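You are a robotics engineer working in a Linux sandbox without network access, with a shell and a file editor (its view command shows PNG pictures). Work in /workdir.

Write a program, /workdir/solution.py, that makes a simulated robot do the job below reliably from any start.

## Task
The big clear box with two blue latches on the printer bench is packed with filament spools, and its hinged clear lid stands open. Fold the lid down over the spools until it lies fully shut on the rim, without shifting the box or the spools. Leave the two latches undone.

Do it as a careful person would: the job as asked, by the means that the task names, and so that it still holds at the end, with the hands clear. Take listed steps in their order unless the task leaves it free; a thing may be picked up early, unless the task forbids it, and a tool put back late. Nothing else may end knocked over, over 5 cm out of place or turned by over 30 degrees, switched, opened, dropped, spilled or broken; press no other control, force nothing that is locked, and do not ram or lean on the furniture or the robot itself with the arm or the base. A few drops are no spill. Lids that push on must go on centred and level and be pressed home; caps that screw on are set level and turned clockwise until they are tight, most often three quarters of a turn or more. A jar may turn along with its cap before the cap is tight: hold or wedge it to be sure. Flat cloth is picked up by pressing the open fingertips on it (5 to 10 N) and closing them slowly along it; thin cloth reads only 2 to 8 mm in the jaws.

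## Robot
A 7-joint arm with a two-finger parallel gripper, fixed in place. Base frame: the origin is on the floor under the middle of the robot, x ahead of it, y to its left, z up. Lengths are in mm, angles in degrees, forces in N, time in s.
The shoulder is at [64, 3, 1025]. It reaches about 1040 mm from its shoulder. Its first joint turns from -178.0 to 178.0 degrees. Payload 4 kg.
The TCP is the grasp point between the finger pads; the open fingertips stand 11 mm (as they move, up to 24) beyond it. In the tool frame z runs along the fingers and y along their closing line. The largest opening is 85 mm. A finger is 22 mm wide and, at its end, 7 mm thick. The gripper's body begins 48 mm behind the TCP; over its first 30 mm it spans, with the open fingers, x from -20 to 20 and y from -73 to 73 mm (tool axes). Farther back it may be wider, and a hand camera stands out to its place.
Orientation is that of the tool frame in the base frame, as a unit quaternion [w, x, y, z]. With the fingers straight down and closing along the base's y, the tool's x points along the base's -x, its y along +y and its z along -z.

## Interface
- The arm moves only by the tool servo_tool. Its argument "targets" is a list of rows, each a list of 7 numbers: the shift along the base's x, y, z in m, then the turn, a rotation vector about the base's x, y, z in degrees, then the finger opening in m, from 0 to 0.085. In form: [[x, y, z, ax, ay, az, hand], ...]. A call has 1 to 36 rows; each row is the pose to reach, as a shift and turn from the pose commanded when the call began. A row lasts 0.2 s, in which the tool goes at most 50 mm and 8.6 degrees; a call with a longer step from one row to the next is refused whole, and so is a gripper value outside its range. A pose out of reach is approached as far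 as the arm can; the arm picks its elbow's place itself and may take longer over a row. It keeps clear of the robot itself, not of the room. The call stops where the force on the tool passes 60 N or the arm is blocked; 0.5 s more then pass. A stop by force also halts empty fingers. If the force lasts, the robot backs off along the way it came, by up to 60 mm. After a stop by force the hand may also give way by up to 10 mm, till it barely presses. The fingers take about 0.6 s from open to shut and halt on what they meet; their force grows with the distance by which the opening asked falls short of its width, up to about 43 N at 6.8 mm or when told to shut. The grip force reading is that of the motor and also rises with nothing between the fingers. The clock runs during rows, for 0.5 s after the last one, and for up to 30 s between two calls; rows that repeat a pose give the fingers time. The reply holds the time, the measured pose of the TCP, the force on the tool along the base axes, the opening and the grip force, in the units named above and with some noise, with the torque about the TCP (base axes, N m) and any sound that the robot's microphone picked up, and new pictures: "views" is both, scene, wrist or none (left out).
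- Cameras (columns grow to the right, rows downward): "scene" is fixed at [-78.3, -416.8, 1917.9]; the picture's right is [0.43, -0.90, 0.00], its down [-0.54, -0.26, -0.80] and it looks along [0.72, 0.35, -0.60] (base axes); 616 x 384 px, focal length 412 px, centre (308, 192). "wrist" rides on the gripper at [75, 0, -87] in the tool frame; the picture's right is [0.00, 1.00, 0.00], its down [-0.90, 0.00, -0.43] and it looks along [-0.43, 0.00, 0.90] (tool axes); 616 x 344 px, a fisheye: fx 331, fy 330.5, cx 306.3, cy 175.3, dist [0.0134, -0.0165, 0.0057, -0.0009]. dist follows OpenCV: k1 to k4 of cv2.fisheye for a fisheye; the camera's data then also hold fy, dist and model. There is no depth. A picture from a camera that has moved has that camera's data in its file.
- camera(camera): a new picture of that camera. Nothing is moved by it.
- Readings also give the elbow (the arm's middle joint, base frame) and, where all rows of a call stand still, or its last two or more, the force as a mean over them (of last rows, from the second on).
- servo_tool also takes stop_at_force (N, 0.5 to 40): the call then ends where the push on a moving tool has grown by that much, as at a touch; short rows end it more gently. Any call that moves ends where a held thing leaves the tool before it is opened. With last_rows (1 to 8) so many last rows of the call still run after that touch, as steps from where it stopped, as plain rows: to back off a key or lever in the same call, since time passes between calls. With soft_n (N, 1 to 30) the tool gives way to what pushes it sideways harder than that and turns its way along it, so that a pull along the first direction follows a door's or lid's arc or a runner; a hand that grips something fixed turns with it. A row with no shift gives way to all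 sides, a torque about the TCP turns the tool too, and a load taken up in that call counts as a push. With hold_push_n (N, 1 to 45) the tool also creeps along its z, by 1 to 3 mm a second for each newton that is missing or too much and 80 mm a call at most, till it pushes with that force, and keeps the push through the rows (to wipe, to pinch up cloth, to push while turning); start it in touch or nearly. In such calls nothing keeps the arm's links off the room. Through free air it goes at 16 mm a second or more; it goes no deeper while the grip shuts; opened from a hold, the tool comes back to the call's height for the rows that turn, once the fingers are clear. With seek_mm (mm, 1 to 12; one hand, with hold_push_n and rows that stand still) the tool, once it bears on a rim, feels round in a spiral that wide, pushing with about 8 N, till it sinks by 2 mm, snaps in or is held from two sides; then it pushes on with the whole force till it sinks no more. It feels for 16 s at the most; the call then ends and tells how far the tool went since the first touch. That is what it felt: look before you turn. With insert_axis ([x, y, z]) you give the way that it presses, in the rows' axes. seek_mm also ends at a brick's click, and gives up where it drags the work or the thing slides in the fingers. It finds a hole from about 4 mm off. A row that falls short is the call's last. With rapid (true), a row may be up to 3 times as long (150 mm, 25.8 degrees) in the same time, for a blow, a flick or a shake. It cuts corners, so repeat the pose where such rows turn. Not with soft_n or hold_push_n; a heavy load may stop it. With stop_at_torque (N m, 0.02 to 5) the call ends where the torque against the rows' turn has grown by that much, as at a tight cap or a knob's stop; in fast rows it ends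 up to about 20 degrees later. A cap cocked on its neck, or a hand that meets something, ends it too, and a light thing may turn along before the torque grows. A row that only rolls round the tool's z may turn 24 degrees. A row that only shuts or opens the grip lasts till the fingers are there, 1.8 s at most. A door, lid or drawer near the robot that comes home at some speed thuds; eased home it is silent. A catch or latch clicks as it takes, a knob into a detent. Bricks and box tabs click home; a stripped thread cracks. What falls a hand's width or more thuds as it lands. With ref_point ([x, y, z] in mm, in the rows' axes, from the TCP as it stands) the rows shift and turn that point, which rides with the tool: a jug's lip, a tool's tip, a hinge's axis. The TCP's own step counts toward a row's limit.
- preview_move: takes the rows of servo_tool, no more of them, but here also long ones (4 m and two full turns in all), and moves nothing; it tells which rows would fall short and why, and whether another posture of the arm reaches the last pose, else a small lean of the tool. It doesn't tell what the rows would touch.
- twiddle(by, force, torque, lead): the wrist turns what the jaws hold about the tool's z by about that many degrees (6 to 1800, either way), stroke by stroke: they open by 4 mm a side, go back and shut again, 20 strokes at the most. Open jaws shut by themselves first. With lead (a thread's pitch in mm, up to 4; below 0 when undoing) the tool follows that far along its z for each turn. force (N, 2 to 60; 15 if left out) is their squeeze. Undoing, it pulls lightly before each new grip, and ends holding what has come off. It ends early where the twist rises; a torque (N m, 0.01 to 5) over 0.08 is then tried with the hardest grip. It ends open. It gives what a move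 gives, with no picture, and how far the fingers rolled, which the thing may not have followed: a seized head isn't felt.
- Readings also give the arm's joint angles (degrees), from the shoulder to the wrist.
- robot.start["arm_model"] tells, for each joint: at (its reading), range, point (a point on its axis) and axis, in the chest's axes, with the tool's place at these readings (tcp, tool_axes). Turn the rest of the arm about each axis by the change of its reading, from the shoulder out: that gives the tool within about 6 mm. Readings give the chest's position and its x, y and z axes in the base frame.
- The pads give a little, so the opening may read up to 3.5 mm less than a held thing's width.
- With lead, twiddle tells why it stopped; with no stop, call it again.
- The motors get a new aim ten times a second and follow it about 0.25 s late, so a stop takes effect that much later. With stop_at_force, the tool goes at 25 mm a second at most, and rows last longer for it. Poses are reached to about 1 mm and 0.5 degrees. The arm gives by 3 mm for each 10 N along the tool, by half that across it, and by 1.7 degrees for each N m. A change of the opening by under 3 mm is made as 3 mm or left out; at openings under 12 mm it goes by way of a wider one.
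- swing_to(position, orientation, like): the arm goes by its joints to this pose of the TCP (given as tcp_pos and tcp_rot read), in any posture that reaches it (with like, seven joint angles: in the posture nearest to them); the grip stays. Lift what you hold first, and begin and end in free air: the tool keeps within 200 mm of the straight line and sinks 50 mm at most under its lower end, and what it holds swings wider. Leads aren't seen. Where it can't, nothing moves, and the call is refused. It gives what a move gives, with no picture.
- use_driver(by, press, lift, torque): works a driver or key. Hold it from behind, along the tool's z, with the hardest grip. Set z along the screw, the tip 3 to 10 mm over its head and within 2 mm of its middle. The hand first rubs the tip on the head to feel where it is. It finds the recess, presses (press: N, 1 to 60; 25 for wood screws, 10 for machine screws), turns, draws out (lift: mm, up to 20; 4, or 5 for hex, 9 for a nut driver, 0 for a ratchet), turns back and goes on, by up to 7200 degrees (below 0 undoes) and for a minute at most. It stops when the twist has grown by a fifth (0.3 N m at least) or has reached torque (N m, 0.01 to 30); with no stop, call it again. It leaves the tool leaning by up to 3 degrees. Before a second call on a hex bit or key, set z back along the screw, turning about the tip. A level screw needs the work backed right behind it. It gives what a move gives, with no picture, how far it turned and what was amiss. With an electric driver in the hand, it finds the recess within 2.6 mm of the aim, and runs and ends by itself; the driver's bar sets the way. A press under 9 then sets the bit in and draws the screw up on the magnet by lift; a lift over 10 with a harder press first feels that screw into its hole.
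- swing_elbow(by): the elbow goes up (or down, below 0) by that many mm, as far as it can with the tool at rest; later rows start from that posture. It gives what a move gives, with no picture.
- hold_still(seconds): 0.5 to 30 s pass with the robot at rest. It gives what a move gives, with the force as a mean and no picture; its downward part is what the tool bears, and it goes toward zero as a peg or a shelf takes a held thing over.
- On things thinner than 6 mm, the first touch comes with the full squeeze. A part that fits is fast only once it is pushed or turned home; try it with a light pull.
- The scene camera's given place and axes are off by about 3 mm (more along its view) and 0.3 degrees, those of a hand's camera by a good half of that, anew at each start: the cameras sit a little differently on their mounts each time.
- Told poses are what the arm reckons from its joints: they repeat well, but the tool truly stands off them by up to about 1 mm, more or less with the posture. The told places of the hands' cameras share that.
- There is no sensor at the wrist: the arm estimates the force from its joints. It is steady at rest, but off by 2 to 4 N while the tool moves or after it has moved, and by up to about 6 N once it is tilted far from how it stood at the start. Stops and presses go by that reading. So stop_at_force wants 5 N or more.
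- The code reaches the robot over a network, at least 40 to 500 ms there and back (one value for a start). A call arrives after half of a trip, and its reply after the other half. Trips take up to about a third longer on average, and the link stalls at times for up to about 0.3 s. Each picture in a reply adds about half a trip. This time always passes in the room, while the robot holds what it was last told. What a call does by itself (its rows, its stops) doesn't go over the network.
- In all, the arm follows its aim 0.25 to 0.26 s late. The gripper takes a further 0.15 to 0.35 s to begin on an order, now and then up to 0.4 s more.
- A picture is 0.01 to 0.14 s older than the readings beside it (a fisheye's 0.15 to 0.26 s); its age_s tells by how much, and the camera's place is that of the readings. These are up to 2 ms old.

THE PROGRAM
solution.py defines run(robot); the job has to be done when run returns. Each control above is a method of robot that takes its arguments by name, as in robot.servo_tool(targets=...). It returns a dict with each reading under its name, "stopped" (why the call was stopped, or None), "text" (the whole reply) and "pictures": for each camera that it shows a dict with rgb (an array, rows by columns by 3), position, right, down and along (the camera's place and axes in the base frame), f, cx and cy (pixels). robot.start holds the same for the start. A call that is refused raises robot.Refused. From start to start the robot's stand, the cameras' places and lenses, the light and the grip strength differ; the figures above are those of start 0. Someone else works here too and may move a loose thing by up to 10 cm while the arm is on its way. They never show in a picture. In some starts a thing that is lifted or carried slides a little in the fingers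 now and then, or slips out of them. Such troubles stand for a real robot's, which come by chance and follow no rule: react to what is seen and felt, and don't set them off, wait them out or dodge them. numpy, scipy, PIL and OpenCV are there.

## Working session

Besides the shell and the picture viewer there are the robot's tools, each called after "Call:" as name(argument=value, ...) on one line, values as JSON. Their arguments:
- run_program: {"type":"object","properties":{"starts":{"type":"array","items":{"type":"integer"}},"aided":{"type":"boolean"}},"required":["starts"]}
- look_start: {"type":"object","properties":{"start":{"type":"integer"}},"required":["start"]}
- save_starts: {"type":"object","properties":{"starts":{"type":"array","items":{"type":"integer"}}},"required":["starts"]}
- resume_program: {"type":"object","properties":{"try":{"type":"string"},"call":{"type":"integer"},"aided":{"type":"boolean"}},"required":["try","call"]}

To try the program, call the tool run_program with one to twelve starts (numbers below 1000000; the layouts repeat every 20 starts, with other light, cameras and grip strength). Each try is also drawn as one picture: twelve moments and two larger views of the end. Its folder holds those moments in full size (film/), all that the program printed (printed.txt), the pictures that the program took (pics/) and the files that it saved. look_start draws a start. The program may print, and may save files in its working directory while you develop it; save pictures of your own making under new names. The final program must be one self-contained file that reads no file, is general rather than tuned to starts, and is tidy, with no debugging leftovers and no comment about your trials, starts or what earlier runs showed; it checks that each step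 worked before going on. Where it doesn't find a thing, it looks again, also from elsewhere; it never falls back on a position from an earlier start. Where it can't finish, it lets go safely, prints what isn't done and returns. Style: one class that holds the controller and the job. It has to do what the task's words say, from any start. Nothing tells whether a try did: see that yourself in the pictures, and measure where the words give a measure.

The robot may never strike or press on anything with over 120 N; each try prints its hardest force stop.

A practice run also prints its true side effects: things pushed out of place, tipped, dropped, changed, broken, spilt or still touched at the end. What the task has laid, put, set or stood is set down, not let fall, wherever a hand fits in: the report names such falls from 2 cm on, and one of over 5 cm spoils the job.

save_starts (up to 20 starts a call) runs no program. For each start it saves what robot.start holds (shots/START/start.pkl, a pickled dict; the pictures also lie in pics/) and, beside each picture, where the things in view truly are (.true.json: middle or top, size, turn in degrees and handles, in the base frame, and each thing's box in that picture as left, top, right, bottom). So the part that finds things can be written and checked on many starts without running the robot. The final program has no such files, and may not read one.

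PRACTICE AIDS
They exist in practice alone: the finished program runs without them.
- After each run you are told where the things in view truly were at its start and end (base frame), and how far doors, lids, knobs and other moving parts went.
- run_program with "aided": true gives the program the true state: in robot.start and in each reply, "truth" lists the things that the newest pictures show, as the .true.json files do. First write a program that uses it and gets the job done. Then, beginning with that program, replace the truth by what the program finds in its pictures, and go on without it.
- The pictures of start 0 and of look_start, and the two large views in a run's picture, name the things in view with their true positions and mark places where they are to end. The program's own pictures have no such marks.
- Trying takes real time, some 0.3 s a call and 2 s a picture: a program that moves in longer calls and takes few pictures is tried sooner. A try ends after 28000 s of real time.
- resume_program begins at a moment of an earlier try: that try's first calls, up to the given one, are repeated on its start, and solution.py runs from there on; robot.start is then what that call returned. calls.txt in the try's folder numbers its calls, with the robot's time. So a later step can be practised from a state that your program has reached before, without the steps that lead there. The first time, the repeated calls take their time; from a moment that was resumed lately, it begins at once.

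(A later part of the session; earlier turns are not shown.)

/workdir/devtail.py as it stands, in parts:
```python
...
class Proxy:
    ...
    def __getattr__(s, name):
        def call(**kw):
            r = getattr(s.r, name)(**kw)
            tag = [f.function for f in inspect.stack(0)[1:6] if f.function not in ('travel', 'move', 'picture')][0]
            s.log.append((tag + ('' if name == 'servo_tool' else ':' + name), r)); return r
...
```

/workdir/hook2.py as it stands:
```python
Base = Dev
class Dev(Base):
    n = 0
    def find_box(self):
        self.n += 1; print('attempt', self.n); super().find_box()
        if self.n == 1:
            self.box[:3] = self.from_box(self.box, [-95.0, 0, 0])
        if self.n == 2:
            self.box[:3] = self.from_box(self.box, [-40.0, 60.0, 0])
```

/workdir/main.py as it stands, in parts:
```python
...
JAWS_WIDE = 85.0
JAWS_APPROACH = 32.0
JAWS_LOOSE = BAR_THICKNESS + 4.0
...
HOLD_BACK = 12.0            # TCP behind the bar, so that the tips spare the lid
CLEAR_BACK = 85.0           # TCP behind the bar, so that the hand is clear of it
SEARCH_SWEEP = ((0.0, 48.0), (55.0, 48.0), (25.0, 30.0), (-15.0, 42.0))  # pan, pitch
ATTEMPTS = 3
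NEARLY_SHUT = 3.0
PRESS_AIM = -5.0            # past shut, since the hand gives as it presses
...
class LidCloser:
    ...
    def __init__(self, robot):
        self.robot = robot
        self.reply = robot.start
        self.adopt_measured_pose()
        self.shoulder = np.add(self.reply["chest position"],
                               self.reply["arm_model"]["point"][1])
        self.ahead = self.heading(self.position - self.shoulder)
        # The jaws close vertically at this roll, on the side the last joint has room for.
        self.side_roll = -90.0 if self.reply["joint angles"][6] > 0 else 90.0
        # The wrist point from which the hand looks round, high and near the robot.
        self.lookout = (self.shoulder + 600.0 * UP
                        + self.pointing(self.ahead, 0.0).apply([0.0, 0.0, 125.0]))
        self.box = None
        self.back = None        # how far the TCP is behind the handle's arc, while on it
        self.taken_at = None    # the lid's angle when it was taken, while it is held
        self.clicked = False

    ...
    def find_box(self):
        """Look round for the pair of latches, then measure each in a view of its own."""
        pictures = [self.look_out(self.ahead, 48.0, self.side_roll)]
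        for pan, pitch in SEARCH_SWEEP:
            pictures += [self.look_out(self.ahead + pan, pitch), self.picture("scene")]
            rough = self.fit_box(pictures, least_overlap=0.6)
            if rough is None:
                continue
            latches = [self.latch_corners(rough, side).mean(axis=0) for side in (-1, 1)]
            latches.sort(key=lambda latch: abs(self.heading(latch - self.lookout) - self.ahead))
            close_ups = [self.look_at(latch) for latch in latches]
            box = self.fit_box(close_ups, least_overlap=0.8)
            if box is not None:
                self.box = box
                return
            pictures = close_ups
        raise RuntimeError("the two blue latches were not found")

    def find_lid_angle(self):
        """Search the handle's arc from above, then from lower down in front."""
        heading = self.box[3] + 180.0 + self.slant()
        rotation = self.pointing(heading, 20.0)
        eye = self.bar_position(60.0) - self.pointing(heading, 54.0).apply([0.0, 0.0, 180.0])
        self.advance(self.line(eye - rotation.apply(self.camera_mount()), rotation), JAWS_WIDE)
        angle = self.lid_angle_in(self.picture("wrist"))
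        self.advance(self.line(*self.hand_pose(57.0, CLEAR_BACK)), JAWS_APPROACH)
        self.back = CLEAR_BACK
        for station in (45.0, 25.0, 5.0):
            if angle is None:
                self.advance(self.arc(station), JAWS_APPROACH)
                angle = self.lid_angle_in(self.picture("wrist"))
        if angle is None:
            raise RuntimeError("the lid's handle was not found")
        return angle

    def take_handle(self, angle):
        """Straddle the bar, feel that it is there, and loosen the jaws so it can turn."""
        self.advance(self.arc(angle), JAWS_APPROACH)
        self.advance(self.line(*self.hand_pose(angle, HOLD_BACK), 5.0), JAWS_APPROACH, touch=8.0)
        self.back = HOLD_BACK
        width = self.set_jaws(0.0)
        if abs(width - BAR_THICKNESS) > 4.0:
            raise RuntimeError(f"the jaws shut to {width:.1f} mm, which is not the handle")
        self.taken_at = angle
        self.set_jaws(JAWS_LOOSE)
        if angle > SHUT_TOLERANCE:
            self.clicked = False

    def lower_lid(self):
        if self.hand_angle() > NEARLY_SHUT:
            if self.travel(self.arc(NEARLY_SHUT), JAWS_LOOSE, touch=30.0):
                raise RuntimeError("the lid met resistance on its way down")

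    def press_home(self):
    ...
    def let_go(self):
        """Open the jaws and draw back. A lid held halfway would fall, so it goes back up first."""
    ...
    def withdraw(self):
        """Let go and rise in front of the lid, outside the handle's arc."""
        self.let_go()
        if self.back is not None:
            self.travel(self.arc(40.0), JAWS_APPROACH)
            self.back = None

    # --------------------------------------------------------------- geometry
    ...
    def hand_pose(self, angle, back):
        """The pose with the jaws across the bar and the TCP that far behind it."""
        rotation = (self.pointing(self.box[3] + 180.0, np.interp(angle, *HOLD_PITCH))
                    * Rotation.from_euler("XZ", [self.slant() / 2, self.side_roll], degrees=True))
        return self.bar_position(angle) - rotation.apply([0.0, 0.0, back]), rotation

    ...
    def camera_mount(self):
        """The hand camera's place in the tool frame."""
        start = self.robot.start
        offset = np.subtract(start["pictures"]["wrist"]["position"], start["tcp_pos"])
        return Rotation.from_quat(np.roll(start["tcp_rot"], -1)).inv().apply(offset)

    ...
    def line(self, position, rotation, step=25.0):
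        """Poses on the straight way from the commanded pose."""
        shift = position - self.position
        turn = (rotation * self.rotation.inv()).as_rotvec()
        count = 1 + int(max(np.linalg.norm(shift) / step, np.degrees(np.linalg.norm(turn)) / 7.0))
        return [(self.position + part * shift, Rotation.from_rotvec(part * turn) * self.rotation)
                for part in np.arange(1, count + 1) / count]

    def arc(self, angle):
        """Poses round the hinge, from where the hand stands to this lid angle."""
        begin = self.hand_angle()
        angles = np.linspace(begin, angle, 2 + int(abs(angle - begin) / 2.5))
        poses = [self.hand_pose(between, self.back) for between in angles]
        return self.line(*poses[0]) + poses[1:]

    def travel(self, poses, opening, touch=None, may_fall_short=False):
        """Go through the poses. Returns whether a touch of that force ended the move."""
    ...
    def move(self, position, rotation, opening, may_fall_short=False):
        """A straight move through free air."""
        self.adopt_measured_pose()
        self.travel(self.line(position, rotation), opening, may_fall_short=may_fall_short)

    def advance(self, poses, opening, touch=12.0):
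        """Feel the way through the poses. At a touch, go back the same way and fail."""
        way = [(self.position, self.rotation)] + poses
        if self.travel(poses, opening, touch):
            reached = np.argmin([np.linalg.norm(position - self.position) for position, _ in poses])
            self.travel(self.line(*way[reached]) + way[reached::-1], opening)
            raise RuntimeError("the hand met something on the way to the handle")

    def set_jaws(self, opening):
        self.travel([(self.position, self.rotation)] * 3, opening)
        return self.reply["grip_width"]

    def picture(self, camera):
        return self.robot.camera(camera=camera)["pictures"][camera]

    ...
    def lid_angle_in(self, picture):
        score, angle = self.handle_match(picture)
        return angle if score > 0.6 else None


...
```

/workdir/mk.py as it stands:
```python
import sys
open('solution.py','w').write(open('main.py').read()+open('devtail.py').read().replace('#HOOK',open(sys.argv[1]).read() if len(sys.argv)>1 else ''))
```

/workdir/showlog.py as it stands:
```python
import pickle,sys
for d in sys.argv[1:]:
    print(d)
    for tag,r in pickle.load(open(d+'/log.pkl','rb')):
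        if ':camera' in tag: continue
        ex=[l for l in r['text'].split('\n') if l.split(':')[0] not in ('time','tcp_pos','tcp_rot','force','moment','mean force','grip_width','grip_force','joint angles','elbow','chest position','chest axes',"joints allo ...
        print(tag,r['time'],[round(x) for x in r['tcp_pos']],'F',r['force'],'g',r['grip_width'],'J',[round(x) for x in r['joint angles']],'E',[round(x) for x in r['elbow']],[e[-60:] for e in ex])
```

Call:
run_program(starts=[0,1,2])

```text
start 0: the program ran to its end; ended at 184 s after 62 calls; force stops 0; side effects: none; picture: runs/010_start0/film.png
truly, at the start (base frame, mm): clear dry box lid middle [728.0, -235.0, 1279.0], turned to 60.0 degrees (shut 0.0, open 88.0); clear dry box left latch middle [430.0, -45.0, 1087.0], turned to 100.0 degrees (shut 0.0, open 100.0); filament spool middle [660.0, -25.0, 968.0], turned -136.0 degrees; filament spool middle [660.0, -100.0, 968.0], turned -136.0 degrees; clear dry box middle [640.0, -235.0, 990.0], turned -90.0 degrees; filament spool middle [660.0, -215.0, 968.0], turned -136.0 degrees; clear dry box right latch middle [430.0, -425.0, 1087.0], turned to 100.0 degrees (shut 0.0, open 100.0)
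truly, at the end (base frame, mm): clear dry box lid middle [639.0, -235.0, 1124.0], turned to -0.0 degrees (shut 0.0, open 88.0); clear dry box left latch middle [430.0, -45.0, 1087.0], turned to 100.0 degrees (shut 0.0, open 100.0); clear dry box right latch middle [430.0, -425.0, 1087.0], turned to 100.0 degrees (shut 0.0, open 100.0)
truly, parts that move: clear dry box lid turns from 0 (shut) to 88 (open) degrees: 60 at the start, -0 to 60 on the way, -0 at the end; clear dry box left latch turns from 0 (shut) to 100 (open) degrees: 100 at the start, 100 to 100 on the way, 100 at the end; clear dry box right latch turns from 0 (shut) to 100 (open) degrees: 100 at the start, 100 to 100 on the way, 100 at the end
attempt 1
box ([821.3, -230.8, 1128.8, 180.2], [0.84, 0.93, 0.91, 0.91, 0.83])
box ([821.3, -235.8, 1126.7, 180.0], [0.97, 0.92, 0.94])
handle [ 0.73 55.08]
Step shut_lid failed: the hand met something on the way to the handle
attempt 2
box ([821.4, -231.8, 1128.4, 180.1], [0.83, 0.95, 0.92, 0.92, 0.84])
box ([821.2, -236.2, 1128.0, 180.0], [0.97, 0.93, 0.94])
handle [ 0.5  57.47]
handle [ 0.41 78.77]
handle [ 0.33 81.45]
handle [ 0.33 12.55]
Step shut_lid failed: the lid's handle was not found
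attempt 3
box ([821.9, -231.0, 1128.4, 180.2], [0.82, 0.94, 0.89, 0.91, 0.83])
box ([821.7, -234.5, 1128.2, 180.2], [0.97, 0.91, 0.9])
handle [ 0.33 63.85]
handle [ 0.26 44.7 ]
handle [ 0.9  -1.23]
handle [ 0.89 -0.77]
Done: the lid lies shut and the hand is clear.
look_out heard: click

start 1: the program ran to its end; ended at 170 s after 68 calls; force stops 0; side effects: none; picture: runs/010_start1/film.png
truly, at the start (base frame, mm): clear dry box lid middle [667.0, -9.0, 1279.0], turned to 60.0 degrees (shut 0.0, open 88.0); clear dry box right latch middle [322.0, 67.0, 1087.0], turned to 100.0 degrees (shut 0.0, open 100.0); clear dry box middle [605.0, 53.0, 990.0], turned -135.0 degrees; filament spool middle [555.0, -25.0, 968.0], turned 179.0 degrees; filament spool middle [633.0, 53.0, 968.0], turned 179.0 degrees; clear dry box left latch middle [590.0, 336.0, 1087.0], turned to 100.0 degrees (shut 0.0, open 100.0); filament spool middle [477.0, -103.0, 968.0], turned 179.0 degrees; filament spool middle [714.0, 134.0, 968.0], turned 179.0 degrees; filament spool middle [767.0, 187.0, 968.0], turned 179.0 degrees; tied cable coil middle [813.0, -162.0, 1208.0], turned -135.0 degrees
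truly, at the end (base frame, mm): clear dry box lid middle [604.0, 53.0, 1124.0], turned to -0.0 degrees (shut 0.0, open 88.0); clear dry box right latch middle [322.0, 67.0, 1087.0], turned to 100.0 degrees (shut 0.0, open 100.0); clear dry box left latch middle [590.0, 336.0, 1087.0], turned to 100.0 degrees (shut 0.0, open 100.0)
truly, parts that move: clear dry box lid turns from 0 (shut) to 88 (open) degrees: 60 at the start, -0 to 60 on the way, -0 at the end; clear dry box right latch turns from 0 (shut) to 100 (open) degrees: 100 at the start, 100 to 100 on the way, 100 at the end; clear dry box left latch turns from 0 (shut) to 100 (open) degrees: 100 at the start, 100 to 100 on the way, 100 at the end
attempt 1
box ([731.0, -71.9, 1129.6, 134.8], [0.95, 0.84, 0.89, 0.83, 0.86])
box ([728.2, -71.5, 1125.0, 134.9], [0.94, 0.95, 0.92])
handle [ 0.58 56.15]
handle [ 0.48 34.92]
handle [ 0.65 26.38]
Step shut_lid failed: the jaws shut to 0.0 mm, which is not the handle
attempt 2
box ([731.1, -71.7, 1129.8, 134.8], [0.95, 0.83, 0.87, 0.83, 0.87])
box ([728.2, -71.8, 1124.7, 134.8], [0.94, 0.94, 0.92])
handle [ 0.44 58.47]
handle [ 0.54 40.77]
handle [ 0.46 27.23]
handle [ 0.42 13.92]
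Step shut_lid failed: the lid's handle was not found
attempt 3
box ([731.0, -71.7, 1129.9, 134.8], [0.95, 0.83, 0.89, 0.83, 0.87])
box ([728.5, -71.7, 1124.7, 134.9], [0.95, 0.95, 0.92])
handle [ 0.36 59.15]
handle [ 0.47 41.62]
handle [0.88 0.53]
handle [0.92 0.08]
Done: the lid lies shut and the hand is clear.
advance heard: click

start 2: the program ran to its end; ended at 186 s after 71 calls; force stops 0; side effects: none; picture: runs/010_start2/film.png
truly, at the start (base frame, mm): clear dry box lid middle [716.0, 313.0, 1279.0], turned to 60.0 degrees (shut 0.0, open 88.0); clear dry box right latch middle [640.0, -32.0, 1087.0], turned to 100.0 degrees (shut 0.0, open 100.0); clear dry box left latch middle [371.0, 237.0, 1087.0], turned to 100.0 degrees (shut 0.0, open 100.0); filament spool middle [732.0, 202.0, 968.0], turned -91.0 degrees; clear dry box middle [654.0, 251.0, 990.0], turned -45.0 degrees; filament spool middle [810.0, 124.0, 968.0], turned -91.0 degrees; filament spool middle [654.0, 279.0, 968.0], turned -91.0 degrees
truly, at the end (base frame, mm): clear dry box lid middle [654.0, 251.0, 1124.0], turned to -0.0 degrees (shut 0.0, open 88.0); clear dry box left latch middle [371.0, 237.0, 1087.0], turned to 100.0 degrees (shut 0.0, open 100.0); clear dry box right latch middle [640.0, -32.0, 1087.0], turned to 100.0 degrees (shut 0.0, open 100.0)
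truly, parts that move: clear dry box lid turns from 0 (shut) to 88 (open) degrees: 60 at the start, -0 to 60 on the way, -0 at the end; clear dry box right latch turns from 0 (shut) to 100 (open) degrees: 100 at the start, 100 to 100 on the way, 100 at the end; clear dry box left latch turns from 0 (shut) to 100 (open) degrees: 100 at the start, 100 to 100 on the way, 100 at the end
attempt 1
box None
box ([780.1, 379.2, 1126.9, -135.1], [0.9, 0.92, 0.88, 0.97, 0.93, 0.91, 0.88])
box ([778.3, 381.8, 1125.6, -134.8], [0.94, 0.98, 0.91])
handle [ 0.69 55.08]
Step shut_lid failed: the hand met something on the way to the handle
attempt 2
box None
box ([779.6, 379.4, 1127.1, -135.0], [0.91, 0.93, 0.88, 0.97, 0.93, 0.91, 0.88])
box ([777.7, 382.4, 1126.1, -134.6], [0.96, 0.98, 0.89])
handle [ 0.51 57.47]
handle [ 0.55 40.92]
handle [ 0.55 27.45]
handle [ 0.57 14.08]
Step shut_lid failed: the lid's handle was not found
attempt 3
box None
box ([779.5, 379.3, 1127.1, -135.0], [0.91, 0.93, 0.89, 0.97, 0.95, 0.92, 0.89])
box ([778.2, 382.2, 1125.3, -134.7], [0.94, 0.97, 0.9])
handle [ 0.33 63.92]
handle [ 0.54 42.  ]
handle [0.89 0.08]
handle [0.94 0.15]
Done: the lid lies shut and the hand is clear.
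look_out heard: click
```

```bash
cd /workdir && python3 showlog.py runs/010_start0 runs/010_start1 | cut -c1-200 | head -90
```

```text
runs/010_start0
start 0.0 [373, 18, 1129] F [0.0, 0.0, 0.0] g 85.1 J [128, -49, 54, 93, 42, 115, 114] E [260, -243, 1304] []
raise_hand 2.1 [373, 18, 1240] F [0.2, 0.4, 0.4] g 85.1 J [104, -32, 43, 84, 39, 106, 132] E [121, -214, 1382] []
look_out 5.9 [396, 19, 1394] F [0.2, -0.7, -0.2] g 85.1 J [71, -22, 24, 68, 36, 96, 62] E [15, -148, 1416] []
look_out 10.2 [397, 19, 1394] F [0.1, -0.6, 0.0] g 85.1 J [47, -19, 18, 68, 22, 90, -18] E [-27, -101, 1424] []
look_out 13.1 [362, -27, 1371] F [1.0, -0.9, 0.9] g 85.1 J [42, -18, 16, 68, 25, 99, -26] E [-33, -92, 1425] []
look_out 16.6 [317, -213, 1450] F [1.0, -1.6, -0.4] g 85.1 J [22, -17, 8, 68, 56, 99, -49] E [-49, -49, 1428] []
advance 32.8 [678, -225, 1501] F [-0.3, -1.7, 0.7] g 85.1 J [-1, 17, 48, 42, -44, 61, 24] E [188, -9, 1426] []
advance 37.5 [633, -226, 1480] F [0.7, -0.4, 1.0] g 31.7 J [-12, 12, 33, 47, -42, 65, 124] E [145, -26, 1436] []
advance 39.4 [622, -226, 1472] F [0.6, -1.8, 0.7] g 31.7 J [-12, 10, 32, 52, -41, 63, 126] E [130, -21, 1439] []
advance 41.4 [635, -228, 1471] F [-1.0, -0.5, 0.5] g 31.7 J [-12, 11, 32, 50, -41, 63, 125] E [141, -24, 1437] ["ose now lies on the row's line, as far along as the tool got"]
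advance 43.4 [622, -227, 1472] F [0.2, -1.5, -0.1] g 31.7 J [-12, 9, 32, 52, -41, 62, 126] E [129, -21, 1439] []
withdraw 46.2 [548, -227, 1405] F [2.1, -0.3, 0.4] g 31.7 J [-10, -4, 30, 78, -39, 52, 136] E [33, -1, 1445] []
look_out 49.8 [397, 19, 1394] F [-0.3, -0.2, 0.6] g 84.8 J [-8, -16, -5, 68, -5, 86, 94] E [-57, 12, 1429] ['heard: click']
look_out 54.0 [397, 19, 1394] F [0.2, -0.3, 0.9] g 84.8 J [-30, -17, -14, 67, -16, 89, 12] E [-48, 57, 1427] []
look_out 56.9 [362, -27, 1371] F [0.4, -0.5, 0.4] g 84.8 J [-36, -18, -16, 67, -9, 94, 3] E [-48, 71, 1425] []
look_out 61.4 [317, -214, 1450] F [1.0, -1.9, -0.9] g 84.8 J [-17, -16, -9, 67, 38, 88, -39] E [-55, 29, 1429] []
advance 75.8 [624, -283, 1502] F [1.2, -1.2, 0.4] g 84.8 J [-22, 12, 20, 46, -30, 58, 22] E [138, -38, 1437] []
advance 80.6 [578, -285, 1480] F [-0.9, -0.5, 0.2] g 32.3 J [-39, 10, 10, 49, -41, 67, 129] E [113, -49, 1439] []
advance 85.2 [516, -285, 1431] F [0.6, -1.0, 0.7] g 32.3 J [-43, 0, 11, 69, -48, 62, 142] E [59, -6, 1446] []
advance 92.8 [442, -285, 1326] F [1.9, -1.0, 1.1] g 32.3 J [-46, -8, 17, 94, -55, 60, 163] E [18, 35, 1442] []
advance 100.3 [411, -284, 1203] F [0.3, -0.9, 0.7] g 32.3 J [-8, -13, 50, 114, -52, 45, 175] E [-33, 6, 1435] []
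withdraw 105.4 [494, -284, 1406] F [0.0, -1.3, -1.1] g 32.3 J [-10, -5, 43, 78, -45, 58, 145] E [27, -2, 1444] []
look_out 109.2 [396, 19, 1394] F [0.7, 0.0, 1.7] g 85.1 J [-12, -16, -6, 68, -7, 86, 95] E [-58, 18, 1428] []
look_out 113.6 [396, 19, 1394] F [-0.9, 0.4, 0.7] g 85.1 J [-33, -18, -15, 68, -18, 88, 14] E [-51, 66, 1425] []
look_out 116.4 [364, -27, 1371] F [0.6, -1.0, -0.2] g 85.1 J [-36, -17, -17, 67, -8, 95, 3] E [-45, 70, 1426] []
look_out 121.1 [317, -213, 1450] F [2.1, -2.5, -0.5] g 85.1 J [-16, -16, -9, 68, 39, 88, -39] E [-57, 29, 1428] []
advance 133.7 [584, -223, 1503] F [0.4, -1.3, 0.7] g 85.1 J [-6, 2, 28, 57, -23, 55, 20] E [75, -8, 1445] []
advance 138.4 [538, -225, 1481] F [0.8, -0.7, 0.3] g 31.7 J [-11, -1, 32, 60, -36, 65, 127] E [58, -6, 1446] []
advance 143.0 [476, -225, 1431] F [-0.5, -1.2, 0.6] g 31.7 J [-11, -11, 31, 78, -33, 58, 133] E [-19, 9, 1438] []
advance 150.5 [402, -225, 1327] F [2.2, -1.7, -0.1] g 31.7 J [-11, -23, 33, 100, -31, 50, 144] E [-100, 24, 1413] []
advance 159.6 [369, -225, 1164] F [0.3, -0.5, 1.9] g 31.7 J [2, -31, 47, 126, -28, 30, 155] E [-150, -16, 1389] []
advance 163.8 [430, -234, 1126] F [-1.4, -1.1, 0.6] g 31.7 J [26, -27, 62, 128, -27, 15, 154] E [-105, -90, 1401] []
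set_jaws 166.0 [432, -234, 1129] F [2.0, -0.3, 5.4] g 9.6 J [26, -27, 61, 128, -27, 15, 154] E [-105, -90, 1402] []
set_jaws 168.6 [432, -233, 1129] F [1.4, -0.9, -0.2] g 14.1 J [26, -27, 61, 128, -27, 15, 154] E [-105, -90, 1402] []
press_home 170.3 [433, -234, 1126] F [1.7, -0.3, 1.5] g 14.1 J [28, -28, 62, 129, -24, 13, 151] E [-108, -100, 1397] ["ose now lies on the row's line, as far along as the tool got"]
set_jaws 172.5 [431, -234, 1125] F [-1.8, -0.8, -0.2] g 32.0 J [27, -28, 62, 128, -24, 15, 151] E [-106, -95, 1399] []
let_go 175.3 [369, -225, 1163] F [0.3, -0.9, 1.2] g 32.0 J [7, -33, 48, 126, -18, 28, 146] E [-164, -36, 1379] []
confirm_shut 177.4 [368, -225, 1171] F [0.2, -0.8, 0.8] g 85.1 J [5, -32, 46, 124, -20, 31, 145] E [-159, -25, 1383] []
withdraw 183.4 [453, -225, 1406] F [-0.5, -1.5, -0.2] g 32.3 J [2, -18, 37, 84, -23, 53, 129] E [-64, -11, 1427] []
runs/010_start1
start 0.0 [484, 108, 1130] F [0.0, 0.0, 0.0] g 85.1 J [-7, 20, -33, 70, 11, 93, 156] E [199, -23, 1421] []
raise_hand 2.0 [484, 108, 1240] F [0.9, -0.1, 0.1] g 85.1 J [-14, 7, -33, 67, 5, 89, 162] E [107, -18, 1443] []
look_out 6.3 [381, 81, 1395] F [4.3, 1.1, -0.6] g 85.1 J [-2, -17, -6, 68, -9, 88, 98] E [-62, -1, 1428] []
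look_out 10.1 [381, 80, 1394] F [2.6, 0.9, 1.0] g 85.1 J [-2, -17, -6, 68, -9, 88, 7] E [-61, -2, 1428] []
look_out 11.9 [350, 75, 1371] F [2.4, 0.1, 0.4] g 85.1 J [-1, -17, -6, 68, -8, 95, 8] E [-62, -3, 1428] []
look_out 14.3 [389, 183, 1457] F [2.3, 2.1, -0.4] g 85.1 J [9, -17, -2, 68, -23, 75, 21] E [-60, -24, 1427] []
advance 26.9 [614, 11, 1500] F [3.2, 0.2, 1.3] g 85.1 J [-6, 4, -29, 56, 44, 62, -37] E [86, -9, 1445] []
advance 30.6 [582, 47, 1478] F [3.1, 1.9, 1.0] g 31.7 J [8, 11, -37, 50, 68, 87, 29] E [137, 5, 1438] []
advance 35.0 [538, 90, 1428] F [3.9, 1.6, 1.9] g 31.7 J [12, 6, -39, 65, 68, 88, 16] E [103, 2, 1443] []
advance 41.9 [486, 143, 1323] F [1.8, 0.8, 2.1] g 31.7 J [18, 5, -42, 84, 68, 90, -5] E [92, 3, 1444] ['heard: click']
advance 44.0 [488, 140, 1331] F [2.0, 0.3, 1.0] g 31.7 J [18, 5, -42, 83, 68, 90, -3] E [91, 3, 1444] []
advance 48.0 [546, 108, 1299] F [2.3, 1.2, 0.6] g 31.7 J [12, 6, -37, 87, 68, 79, -4] E [102, 2, 1444] []
set_jaws 50.2 [546, 108, 1299] F [2.3, 1.2, 0.5] g 0.0 J [12, 6, -37, 87, 68, 79, -4] E [102, 2, 1444] []
set_jaws 52.2 [546, 108, 1299] F [2.3, 1.2, 0.5] g 32.0 J [12, 6, -37, 87, 68, 79, -4] E [102, 2, 1444] []
let_go 54.8 [488, 140, 1330] F [2.4, 2.3, 0.8] g 32.0 J [19, 5, -41, 83, 67, 90, -3] E [91, 3, 1445] []
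withdraw 57.2 [523, 106, 1403] F [2.6, 1.5, 1.1] g 32.0 J [16, 5, -38, 71, 69, 89, 11] E [95, 3, 1444] []
look_out 59.8 [380, 81, 1395] F [3.0, 2.3, 0.6] g 85.1 J [23, -17, 5, 68, 3, 86, 88] E [-52, -54, 1427] []
look_out 63.7 [380, 80, 1394] F [2.6, 1.3, 0.4] g 85.1 J [1, -17, -5, 68, -7, 87, 7] E [-64, -7, 1427] []
look_out 65.5 [352, 75, 1371] F [2.9, 1.5, -0.3] g 85.1 J [1, -17, -4, 68, -7, 94, 7] E [-62, -8, 1428] []
look_out 67.9 [389, 183, 1456] F [3.1, 1.9, 0.1] g 85.1 J [11, -17, -1, 68, -22, 76, 20] E [-58, -28, 1428] []
advance 78.3 [532, 7, 1500] F [2.0, 1.9, 0.6] g 85.1 J [-12, -8, -26, 65, 32, 61, -32] E [0, 6, 1441] []
advance 82.1 [500, 43, 1477] F [2.8, 0.6, 0.6] g 32.3 J [1, 0, -42, 61, 61, 87, 28] E [55, -7, 1446] []
advance 86.5 [456, 86, 1428] F [2.6, 1.1, 0.3] g 32.3 J [5, -4, -46, 73, 63, 90, 15] E [30, -10, 1444] []
advance 93.6 [404, 139, 1322] F [2.9, 1.6, 0.2] g 32.3 J [10, -3, -55, 90, 62, 95, -7] E [35, -13, 1445] []
advance 100.7 [382, 162, 1199] F [1.6, 1.4, 0.8] g 32.3 J [16, 4, -60, 106, 61, 94, -32] E [83, -2, 1445] []
withdraw 105.3 [441, 103, 1403] F [1.1, 1.8, 1.3] g 32.3 J [8, -4, -47, 78, 64, 92, 9] E [28, -12, 1444] []
look_out 107.9 [380, 80, 1394] F [2.5, 0.9, 0.2] g 84.8 J [31, -18, 8, 68, 7, 87, 85] E [-45, -70, 1426] []
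look_out 111.6 [381, 81, 1394] F [2.5, 0.6, 0.4] g 84.8 J [9, -17, -2, 68, -4, 87, 3] E [-58, -23, 1428] []
look_out 113.5 [351, 75, 1371] F [1.2, 0.4, 0.3] g 84.8 J [9, -17, -1, 68, -3, 94, 4] E [-60, -24, 1428] []
look_out 115.8 [388, 183, 1457] F [3.3, 0.3, 0.8] g 84.8 J [18, -17, 2, 68, -18, 74, 17] E [-56, -44, 1427] []
advance 124.8 [545, 74, 1500] F [3.0, 2.3, 0.7] g 84.8 J [-9, -4, -36, 63, 40, 64, -38] E [26, -1, 1444] []
advance 128.6 [512, 111, 1477] F [2.6, 1.1, 0.5] g 32.3 J [11, 10, -53, 54, 77, 98, 22] E [125, 4, 1441] []
advance 133.0 [469, 154, 1427] F [2.8, 1.5, 0.7] g 32.3 J [16, 8, -54, 66, 76, 102, 9] E [112, 7, 1442] []
advance 139.9 [417, 207, 1322] F [2.0, -0.5, 1.9] g 32.3 J [24, 10, -58, 82, 73, 108, -14] E [128, 21, 1440] []
advance 148.1 [394, 230, 1170] F [2.5, 2.6, 0.4] g 32.3 J [30, 18, -59, 101, 68, 103, -42] E [170, 52, 1428] []
advance 152.0 [451, 202, 1134] F [2.8, 0.2, 1.0] g 32.3 J [20, 19, -57, 107, 73, 93, -42] E [187, 38, 1424] []
set_jaws 154.2 [451, 203, 1134] F [1.5, 0.9, 1.5] g 9.9 J [20, 19, -57, 107, 73, 93, -42] E [187, 38, 1424] []
set_jaws 156.4 [451, 202, 1134] F [2.3, 0.0, 1.5] g 13.9 J [20, 19, -57, 107, 73, 93, -42] E [187, 38, 1424] []
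press_home 158.5 [451, 202, 1131] F [3.6, -0.4, 3.2] g 14.5 J [21, 19, -57, 107, 73, 93, -43] E [188, 40, 1424] ["ose now lies on the row's line, as far along as the tool got"]
set_jaws 160.5 [451, 202, 1131] F [3.2, -0.2, 1.1] g 32.3 J [21, 19, -57, 108, 73, 93, -43] E [188, 40, 1424] []
let_go 163.1 [394, 230, 1166] F [2.7, 0.1, 0.7] g 32.3 J [30, 18, -58, 102, 68, 102, -42] E [171, 54, 1427] []
confirm_shut 164.5 [394, 231, 1166] F [2.2, 0.5, 0.3] g 85.1 J [30, 18, -58, 101, 68, 103, -42] E [172, 54, 1427] []
withdraw 170.0 [453, 170, 1401] F [2.0, 1.3, -0.8] g 31.7 J [20, 8, -54, 70, 76, 104, 3] E [113, 10, 1442] []
```

View /workdir/runs/010_start0/film.png

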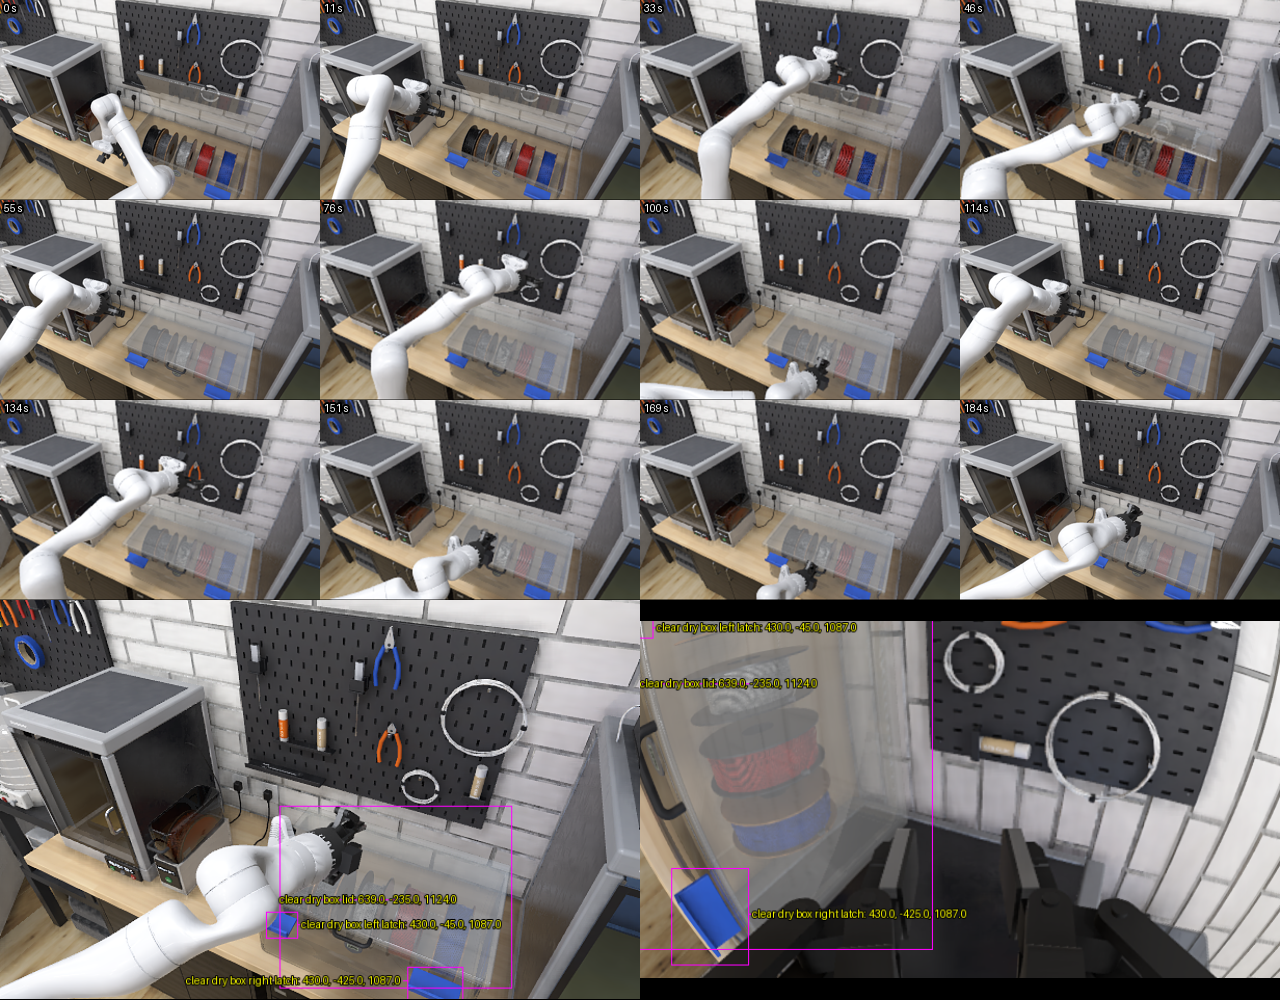

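```bash
cd /workdir && python3 - <<'EOF'
s=open('main.py').read()
def rep(a,b):
    global s
    assert s.count(a)==1,(s.count(a),a)
    s=s.replace(a,b)
rep('''ATTEMPTS = 3
''','''ATTEMPTS = 4
ENTRY_ANGLE = 57.0          # where the hand joins and leaves the handle's arc
''')
rep('''        self.box = None
        self.back = None ''','''        self.box = None
        self.box_stayed = False  # whether two looks in a row found it in the same place
        self.way_in = []        # poses passed between the lookout and the handle's arc
        self.back = None ''')
rep('''            if box is not None:
                self.box = box
''','''            if box is not None:
                self.box_stayed = self.box is not None and np.linalg.norm(box - self.box) < 15.0
                self.box = box
''')
a=s.index('        self.advance(self.line(eye - rotation'); b=s.index('    def take_handle')
s=s[:a]+'''        self.approach(eye - rotation.apply(self.camera_mount()), rotation, JAWS_WIDE)
        angle = self.lid_angle_in(self.picture("wrist"))
        if angle is None and not self.box_stayed:
            raise RuntimeError("the handle is not in sight, so the box may have been moved")
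        self.approach(*self.hand_pose(ENTRY_ANGLE, CLEAR_BACK), JAWS_APPROACH)
        self.back = CLEAR_BACK
        for station in (ENTRY_ANGLE, 45.0, 25.0, 5.0):
            if angle is None:
                self.feel_way(self.arc(station), JAWS_APPROACH)
                angle = self.lid_angle_in(self.picture("wrist"))
        if angle is None:
            raise RuntimeError("the lid's handle was not found")
        return angle

'''+s[b:]
rep('''        self.advance(self.arc(angle), JAWS_APPROACH)
        self.advance(self.line(*self.hand_pose(angle, HOLD_BACK), 5.0), JAWS_APPROACH, touch=8.0)
        self.back = HOLD_BACK
''','''        self.feel_way(self.arc(angle), JAWS_APPROACH)
        self.back = HOLD_BACK
        self.feel_way(self.line(*self.hand_pose(angle, HOLD_BACK), 5.0), JAWS_APPROACH, touch=8.0)
''')
rep('''            if self.travel(self.arc(NEARLY_SHUT), JAWS_LOOSE, touch=30.0):
                raise RuntimeError("the lid met resistance on its way down")
''','''            self.feel_way(self.arc(NEARLY_SHUT), JAWS_LOOSE, touch=30.0)
''')
rep('''        """Let go and rise in front of the lid, outside the handle's arc."""
        self.let_go()
        if self.back is not None:
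            self.travel(self.arc(40.0), JAWS_APPROACH)
            self.back = None
''','''        """Let go, pass outside the handle's arc and leave by the way that led in."""
        self.let_go()
        if self.back is not None:
            self.travel(self.arc(ENTRY_ANGLE), JAWS_APPROACH)
            self.back = None
        while self.way_in:
            self.move(*self.way_in.pop(), JAWS_APPROACH, may_fall_short=True)
''')
a=s.index('    def advance('); b=s.index('    def set_jaws')
s=s[:a]+'''    def feel_way(self, poses, opening, touch=12.0):
        """A slow move that must meet nothing."""
        if self.travel(poses, opening, touch):
            raise RuntimeError("the hand met resistance where the way should be free")

    def approach(self, position, rotation, opening):
        """A straight move toward the lid, remembered for the way back."""
        self.way_in.append((self.position, self.rotation))
        self.feel_way(self.line(position, rotation), opening)

'''+s[b:]
rep("score > 0.6 else","score > 0.75 else")
rep('''        self.way_in = []        # poses passed between the lookout and the handle's arc
        self.back = None        # how far the TCP is behind the handle's arc, while on it
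        self.taken_at = None    # the lid's''','''        self.way_in = []         # poses passed between the lookout and the handle's arc
        self.back = None         # how far the TCP is behind the handle's arc, while on it
        self.taken_at = None     # the lid's''')
open('main.py','w').write(s)
EOF
awk 'length>100{print FILENAME": "FNR": "length}' main.py; sed -n 40,215p main.py
sed -i "s/'travel', 'move', 'picture'/'travel', 'move', 'picture', 'feel_way', 'approach'/" devtail.py
python3 mk.py hook2.py
```

```text
HOLD_BACK = 12.0            # TCP behind the bar, so that the tips spare the lid
CLEAR_BACK = 85.0           # TCP behind the bar, so that the hand is clear of it

SEARCH_SWEEP = ((0.0, 48.0), (55.0, 48.0), (25.0, 30.0), (-15.0, 42.0))  # pan, pitch
ATTEMPTS = 4
ENTRY_ANGLE = 57.0          # where the hand joins and leaves the handle's arc
NEARLY_SHUT = 3.0
PRESS_AIM = -5.0            # past shut, since the hand gives as it presses
SHUT_TOLERANCE = 1.5
PRESS_FORCES = (8.0, 16.0, 28.0, 40.0)


class LidCloser:
    """The controller and the job. A step that fails raises RuntimeError."""

    def __init__(self, robot):
        self.robot = robot
        self.reply = robot.start
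        self.adopt_measured_pose()
        self.shoulder = np.add(self.reply["chest position"],
                               self.reply["arm_model"]["point"][1])
        self.ahead = self.heading(self.position - self.shoulder)
        # The jaws close vertically at this roll, on the side the last joint has room for.
        self.side_roll = -90.0 if self.reply["joint angles"][6] > 0 else 90.0
        # The wrist point from which the hand looks round, high and near the robot.
        self.lookout = (self.shoulder + 600.0 * UP
                        + self.pointing(self.ahead, 0.0).apply([0.0, 0.0, 125.0]))
        self.box = None
        self.box_stayed = False  # whether two looks in a row found it in the same place
        self.way_in = []         # poses passed between the lookout and the handle's arc
        self.back = None         # how far the TCP is behind the handle's arc, while on it
        self.taken_at = None     # the lid's angle when it was taken, while it is held
        self.clicked = False

    # ---------------------------------------------------------------- the job

    def run(self):
        """Shut the lid, starting over with a fresh look if a step fails."""
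        if self.succeeds(self.raise_hand):
            for _ in range(ATTEMPTS):
                if self.succeeds(self.shut_lid):
                    print("Done: the lid lies shut and the hand is clear.")
                    return
                if not self.succeeds(self.withdraw):
                    break
        print("Not done: the lid could not be shut and confirmed.")

    def succeeds(self, step):
        try:
            step()
        except (RuntimeError, self.robot.Refused) as trouble:
            print(f"Step {step.__name__} failed: {trouble}")
            return False
        return True

    def shut_lid(self):
        self.find_box()
        self.take_handle(self.find_lid_angle())
        self.lower_lid()
        self.press_home()
        self.let_go()
        self.confirm_shut()
        self.withdraw()

    def raise_hand(self):
        """Rise clear of the rim, tipping the fingers forward to ease the wrist."""
        right = self.pointing(self.ahead, 0.0).apply([0.0, 1.0, 0.0])
        tip = Rotation.from_rotvec(18.0 * right, degrees=True)
        self.move(self.position + 110.0 * UP, tip * self.rotation, JAWS_WIDE)

    def find_box(self):
        """Look round for the pair of latches, then measure each in a view of its own."""
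        pictures = [self.look_out(self.ahead, 48.0, self.side_roll)]
        for pan, pitch in SEARCH_SWEEP:
            pictures += [self.look_out(self.ahead + pan, pitch), self.picture("scene")]
            rough = self.fit_box(pictures, least_overlap=0.6)
            if rough is None:
                continue
            latches = [self.latch_corners(rough, side).mean(axis=0) for side in (-1, 1)]
            latches.sort(key=lambda latch: abs(self.heading(latch - self.lookout) - self.ahead))
            close_ups = [self.look_at(latch) for latch in latches]
            box = self.fit_box(close_ups, least_overlap=0.8)
            if box is not None:
                self.box_stayed = self.box is not None and np.linalg.norm(box - self.box) < 15.0
                self.box = box
                return
            pictures = close_ups
        raise RuntimeError("the two blue latches were not found")

    def find_lid_angle(self):
        """Search the handle's arc from above, then from lower down in front."""
        heading = self.box[3] + 180.0 + self.slant()
        rotation = self.pointing(heading, 20.0)
        eye = self.bar_position(60.0) - self.pointing(heading, 54.0).apply([0.0, 0.0, 180.0])
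        self.approach(eye - rotation.apply(self.camera_mount()), rotation, JAWS_WIDE)
        angle = self.lid_angle_in(self.picture("wrist"))
        if angle is None and not self.box_stayed:
            raise RuntimeError("the handle is not in sight, so the box may have been moved")
        self.approach(*self.hand_pose(ENTRY_ANGLE, CLEAR_BACK), JAWS_APPROACH)
        self.back = CLEAR_BACK
        for station in (ENTRY_ANGLE, 45.0, 25.0, 5.0):
            if angle is None:
                self.feel_way(self.arc(station), JAWS_APPROACH)
                angle = self.lid_angle_in(self.picture("wrist"))
        if angle is None:
            raise RuntimeError("the lid's handle was not found")
        return angle

    def take_handle(self, angle):
        """Straddle the bar, feel that it is there, and loosen the jaws so it can turn."""
        self.feel_way(self.arc(angle), JAWS_APPROACH)
        self.back = HOLD_BACK
        self.feel_way(self.line(*self.hand_pose(angle, HOLD_BACK), 5.0), JAWS_APPROACH, touch=8.0)
        width = self.set_jaws(0.0)
        if abs(width - BAR_THICKNESS) > 4.0:
            raise RuntimeError(f"the jaws shut to {width:.1f} mm, which is not the handle")
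        self.taken_at = angle
        self.set_jaws(JAWS_LOOSE)
        if angle > SHUT_TOLERANCE:
            self.clicked = False

    def lower_lid(self):
        if self.hand_angle() > NEARLY_SHUT:
            self.feel_way(self.arc(NEARLY_SHUT), JAWS_LOOSE, touch=30.0)

    def press_home(self):
        """Ease the lid onto the rim, pressing harder only while it has not clicked."""
        for force in PRESS_FORCES:
            path = self.line(*self.hand_pose(PRESS_AIM, HOLD_BACK), 1.5)
            if not self.travel(path, JAWS_LOOSE, touch=force):
                raise RuntimeError("the lid was not felt to land on the rim")
            if self.clicked:
                return

    def let_go(self):
        """Open the jaws and draw back. A lid held halfway would fall, so it goes back up first."""
        if self.taken_at is not None and self.hand_angle() > NEARLY_SHUT:
            self.travel(self.arc(self.taken_at), JAWS_LOOSE, touch=30.0)
        self.taken_at = None
        if self.back == HOLD_BACK:
            self.set_jaws(JAWS_APPROACH)
            away = self.rotation.apply([0.0, 0.0, HOLD_BACK - CLEAR_BACK])
            self.travel(self.line(self.position + away, self.rotation, 10.0), JAWS_APPROACH)
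            self.back = CLEAR_BACK

    def confirm_shut(self):
        """See that the lid has stayed down now that it is free."""
        for station in (0.0, 4.0, 8.0):
            self.travel(self.arc(station), JAWS_WIDE)
            angle = self.lid_angle_in(self.picture("wrist"))
            if angle is not None and angle <= SHUT_TOLERANCE:
                return
        raise RuntimeError("the lid was not seen to lie shut")

    def withdraw(self):
        """Let go, pass outside the handle's arc and leave by the way that led in."""
        self.let_go()
        if self.back is not None:
            self.travel(self.arc(ENTRY_ANGLE), JAWS_APPROACH)
            self.back = None
        while self.way_in:
            self.move(*self.way_in.pop(), JAWS_APPROACH, may_fall_short=True)

    # --------------------------------------------------------------- geometry

    @staticmethod
    def heading(vector):
        return np.degrees(np.arctan2(vector[1], vector[0]))

    @staticmethod
    def pointing(heading, pitch, roll=0.0):
        """Tool orientation, pitch below level; without roll the camera is on top."""
        return Rotation.from_euler("ZYZ", [heading, 90.0 + pitch, 180.0 + roll], degrees=True)

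    @staticmethod
    def from_box(box, points):
```

Call:
run_program(starts=[0,1,2])

```text
start 0: the program ran to its end; ended at 161 s after 50 calls; force stops 0; side effects: none; picture: runs/011_start0/film.png
truly, at the start (base frame, mm): clear dry box lid middle [728.0, -235.0, 1279.0], turned to 60.0 degrees (shut 0.0, open 88.0); clear dry box left latch middle [430.0, -45.0, 1087.0], turned to 100.0 degrees (shut 0.0, open 100.0); filament spool middle [660.0, -25.0, 968.0], turned -136.0 degrees; filament spool middle [660.0, -100.0, 968.0], turned -136.0 degrees; clear dry box middle [640.0, -235.0, 990.0], turned -90.0 degrees; filament spool middle [660.0, -215.0, 968.0], turned -136.0 degrees; clear dry box right latch middle [430.0, -425.0, 1087.0], turned to 100.0 degrees (shut 0.0, open 100.0)
truly, at the end (base frame, mm): clear dry box lid middle [639.0, -235.0, 1124.0], turned to -0.0 degrees (shut 0.0, open 88.0); clear dry box left latch middle [430.0, -45.0, 1087.0], turned to 100.0 degrees (shut 0.0, open 100.0); clear dry box right latch middle [430.0, -425.0, 1087.0], turned to 100.0 degrees (shut 0.0, open 100.0)
truly, parts that move: clear dry box lid turns from 0 (shut) to 88 (open) degrees: 60 at the start, -0 to 60.4 on the way, -0 at the end; clear dry box left latch turns from 0 (shut) to 100 (open) degrees: 100 at the start, 100 to 100 on the way, 100 at the end; clear dry box right latch turns from 0 (shut) to 100 (open) degrees: 100 at the start, 100 to 100 on the way, 100 at the end
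attempt 1
box ([821.3, -230.8, 1128.8, 180.2], [0.84, 0.93, 0.91, 0.91, 0.83])
box ([821.5, -235.3, 1127.4, 180.1], [0.97, 0.91, 0.93])
handle [ 0.74 55.  ]
Step shut_lid failed: the handle is not in sight, so the box may have been moved
attempt 2
box ([821.6, -231.1, 1128.7, 180.2], [0.83, 0.94, 0.91, 0.92, 0.83])
box ([821.4, -236.3, 1127.1, -180.0], [0.97, 0.93, 0.95])
handle [ 0.43 56.92]
Step shut_lid failed: the handle is not in sight, so the box may have been moved
attempt 3
box ([821.2, -230.9, 1128.8, 180.2], [0.84, 0.93, 0.9, 0.91, 0.84])
box ([821.7, -235.3, 1127.8, 180.1], [0.97, 0.92, 0.91])
handle [ 0.99 59.7 ]
handle [ 0.89 -0.7 ]
Done: the lid lies shut and the hand is clear.
press_home heard: click

start 1: the program ran to its end; ended at 131 s after 50 calls; force stops 0; side effects: none; picture: runs/011_start1/film.png
truly, at the start (base frame, mm): clear dry box lid middle [667.0, -9.0, 1279.0], turned to 60.0 degrees (shut 0.0, open 88.0); clear dry box right latch middle [322.0, 67.0, 1087.0], turned to 100.0 degrees (shut 0.0, open 100.0); clear dry box middle [605.0, 53.0, 990.0], turned -135.0 degrees; filament spool middle [555.0, -25.0, 968.0], turned 179.0 degrees; filament spool middle [633.0, 53.0, 968.0], turned 179.0 degrees; clear dry box left latch middle [590.0, 336.0, 1087.0], turned to 100.0 degrees (shut 0.0, open 100.0); filament spool middle [477.0, -103.0, 968.0], turned 179.0 degrees; filament spool middle [714.0, 134.0, 968.0], turned 179.0 degrees; filament spool middle [767.0, 187.0, 968.0], turned 179.0 degrees; tied cable coil middle [813.0, -162.0, 1208.0], turned -135.0 degrees
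truly, at the end (base frame, mm): clear dry box lid middle [604.0, 53.0, 1124.0], turned to -0.0 degrees (shut 0.0, open 88.0); clear dry box right latch middle [322.0, 67.0, 1087.0], turned to 100.0 degrees (shut 0.0, open 100.0); clear dry box left latch middle [590.0, 336.0, 1087.0], turned to 100.0 degrees (shut 0.0, open 100.0)
truly, parts that move: clear dry box lid turns from 0 (shut) to 88 (open) degrees: 60 at the start, -0 to 60.1 on the way, -0 at the end; clear dry box right latch turns from 0 (shut) to 100 (open) degrees: 100 at the start, 100 to 100 on the way, 100 at the end; clear dry box left latch turns from 0 (shut) to 100 (open) degrees: 100 at the start, 100 to 100 on the way, 100 at the end
attempt 1
box ([731.0, -71.9, 1129.6, 134.8], [0.95, 0.84, 0.89, 0.83, 0.86])
box ([728.1, -71.7, 1124.6, 134.9], [0.95, 0.95, 0.92])
handle [ 0.61 56.15]
Step shut_lid failed: the handle is not in sight, so the box may have been moved
attempt 2
box ([730.9, -72.0, 1129.6, 134.8], [0.95, 0.83, 0.89, 0.83, 0.86])
box ([728.2, -71.8, 1125.0, 134.8], [0.95, 0.95, 0.92])
handle [ 0.41 58.3 ]
Step shut_lid failed: the handle is not in sight, so the box may have been moved
attempt 3
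box ([731.1, -71.8, 1129.7, 134.8], [0.95, 0.84, 0.88, 0.83, 0.87])
box ([728.4, -71.5, 1125.9, 134.9], [0.95, 0.95, 0.92])
handle [ 0.95 60.15]
handle [ 0.89 -0.08]
Done: the lid lies shut and the hand is clear.
press_home heard: click

start 2: the program ran to its end; ended at 171 s after 59 calls; force stops 0; side effects: none; picture: runs/011_start2/film.png
truly, at the start (base frame, mm): clear dry box lid middle [716.0, 313.0, 1279.0], turned to 60.0 degrees (shut 0.0, open 88.0); clear dry box right latch middle [640.0, -32.0, 1087.0], turned to 100.0 degrees (shut 0.0, open 100.0); clear dry box left latch middle [371.0, 237.0, 1087.0], turned to 100.0 degrees (shut 0.0, open 100.0); filament spool middle [732.0, 202.0, 968.0], turned -91.0 degrees; clear dry box middle [654.0, 251.0, 990.0], turned -45.0 degrees; filament spool middle [810.0, 124.0, 968.0], turned -91.0 degrees; filament spool middle [654.0, 279.0, 968.0], turned -91.0 degrees
truly, at the end (base frame, mm): clear dry box lid middle [654.0, 251.0, 1124.0], turned to -0.0 degrees (shut 0.0, open 88.0); clear dry box left latch middle [371.0, 237.0, 1087.0], turned to 100.0 degrees (shut 0.0, open 100.0)
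truly, parts that move: clear dry box lid turns from 0 (shut) to 88 (open) degrees: 60 at the start, -0 to 60.2 on the way, -0 at the end; clear dry box right latch turns from 0 (shut) to 100 (open) degrees: 100 at the start, 100 to 100 on the way, 100 at the end; clear dry box left latch turns from 0 (shut) to 100 (open) degrees: 100 at the start, 100 to 100 on the way, 100 at the end
attempt 1
box None
box ([779.8, 379.1, 1127.1, -135.1], [0.9, 0.92, 0.89, 0.97, 0.94, 0.91, 0.88])
box ([778.6, 381.6, 1125.5, -134.8], [0.93, 0.97, 0.92])
handle [ 0.69 55.23]
Step shut_lid failed: the handle is not in sight, so the box may have been moved
attempt 2
box None
box ([779.7, 379.6, 1126.5, -135.0], [0.89, 0.92, 0.89, 0.98, 0.93, 0.92, 0.89])
box ([778.6, 381.8, 1124.8, -134.8], [0.93, 0.99, 0.93])
handle [ 0.45 57.08]
Step shut_lid failed: the handle is not in sight, so the box may have been moved
attempt 3
box None
box ([780.1, 379.5, 1127.1, -135.0], [0.91, 0.94, 0.87, 0.97, 0.94, 0.91, 0.87])
box ([777.8, 382.6, 1125.8, -134.8], [0.94, 0.97, 0.93])
handle [ 0.97 59.85]
handle [0.94 0.08]
Done: the lid lies shut and the hand is clear.
press_home heard: click
```

```bash
cd /workdir && python3 - <<'EOF'
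s=open('main.py').read()
def rep(a,b):
    global s
    assert s.count(a)==1,(s.count(a),a)
    s=s.replace(a,b)
rep('''                self.box_stayed = self.box is not None and np.linalg.norm(box - self.box) < 15.0
''','''                if self.box is not None:
                    self.box_stayed = np.linalg.norm(box[:3] - self.box[:3]) < 15.0
''')
rep("score > 0.75 else","score > 0.8 else")
open('main.py','w').write(s)
EOF
cp main.py solution.py && python3 -m py_compile solution.py && (python3 -m pyflakes solution.py 2>/dev/null; true); grep -n "open(\|pickle\|truth" solution.py
```

```text
(no output)
```

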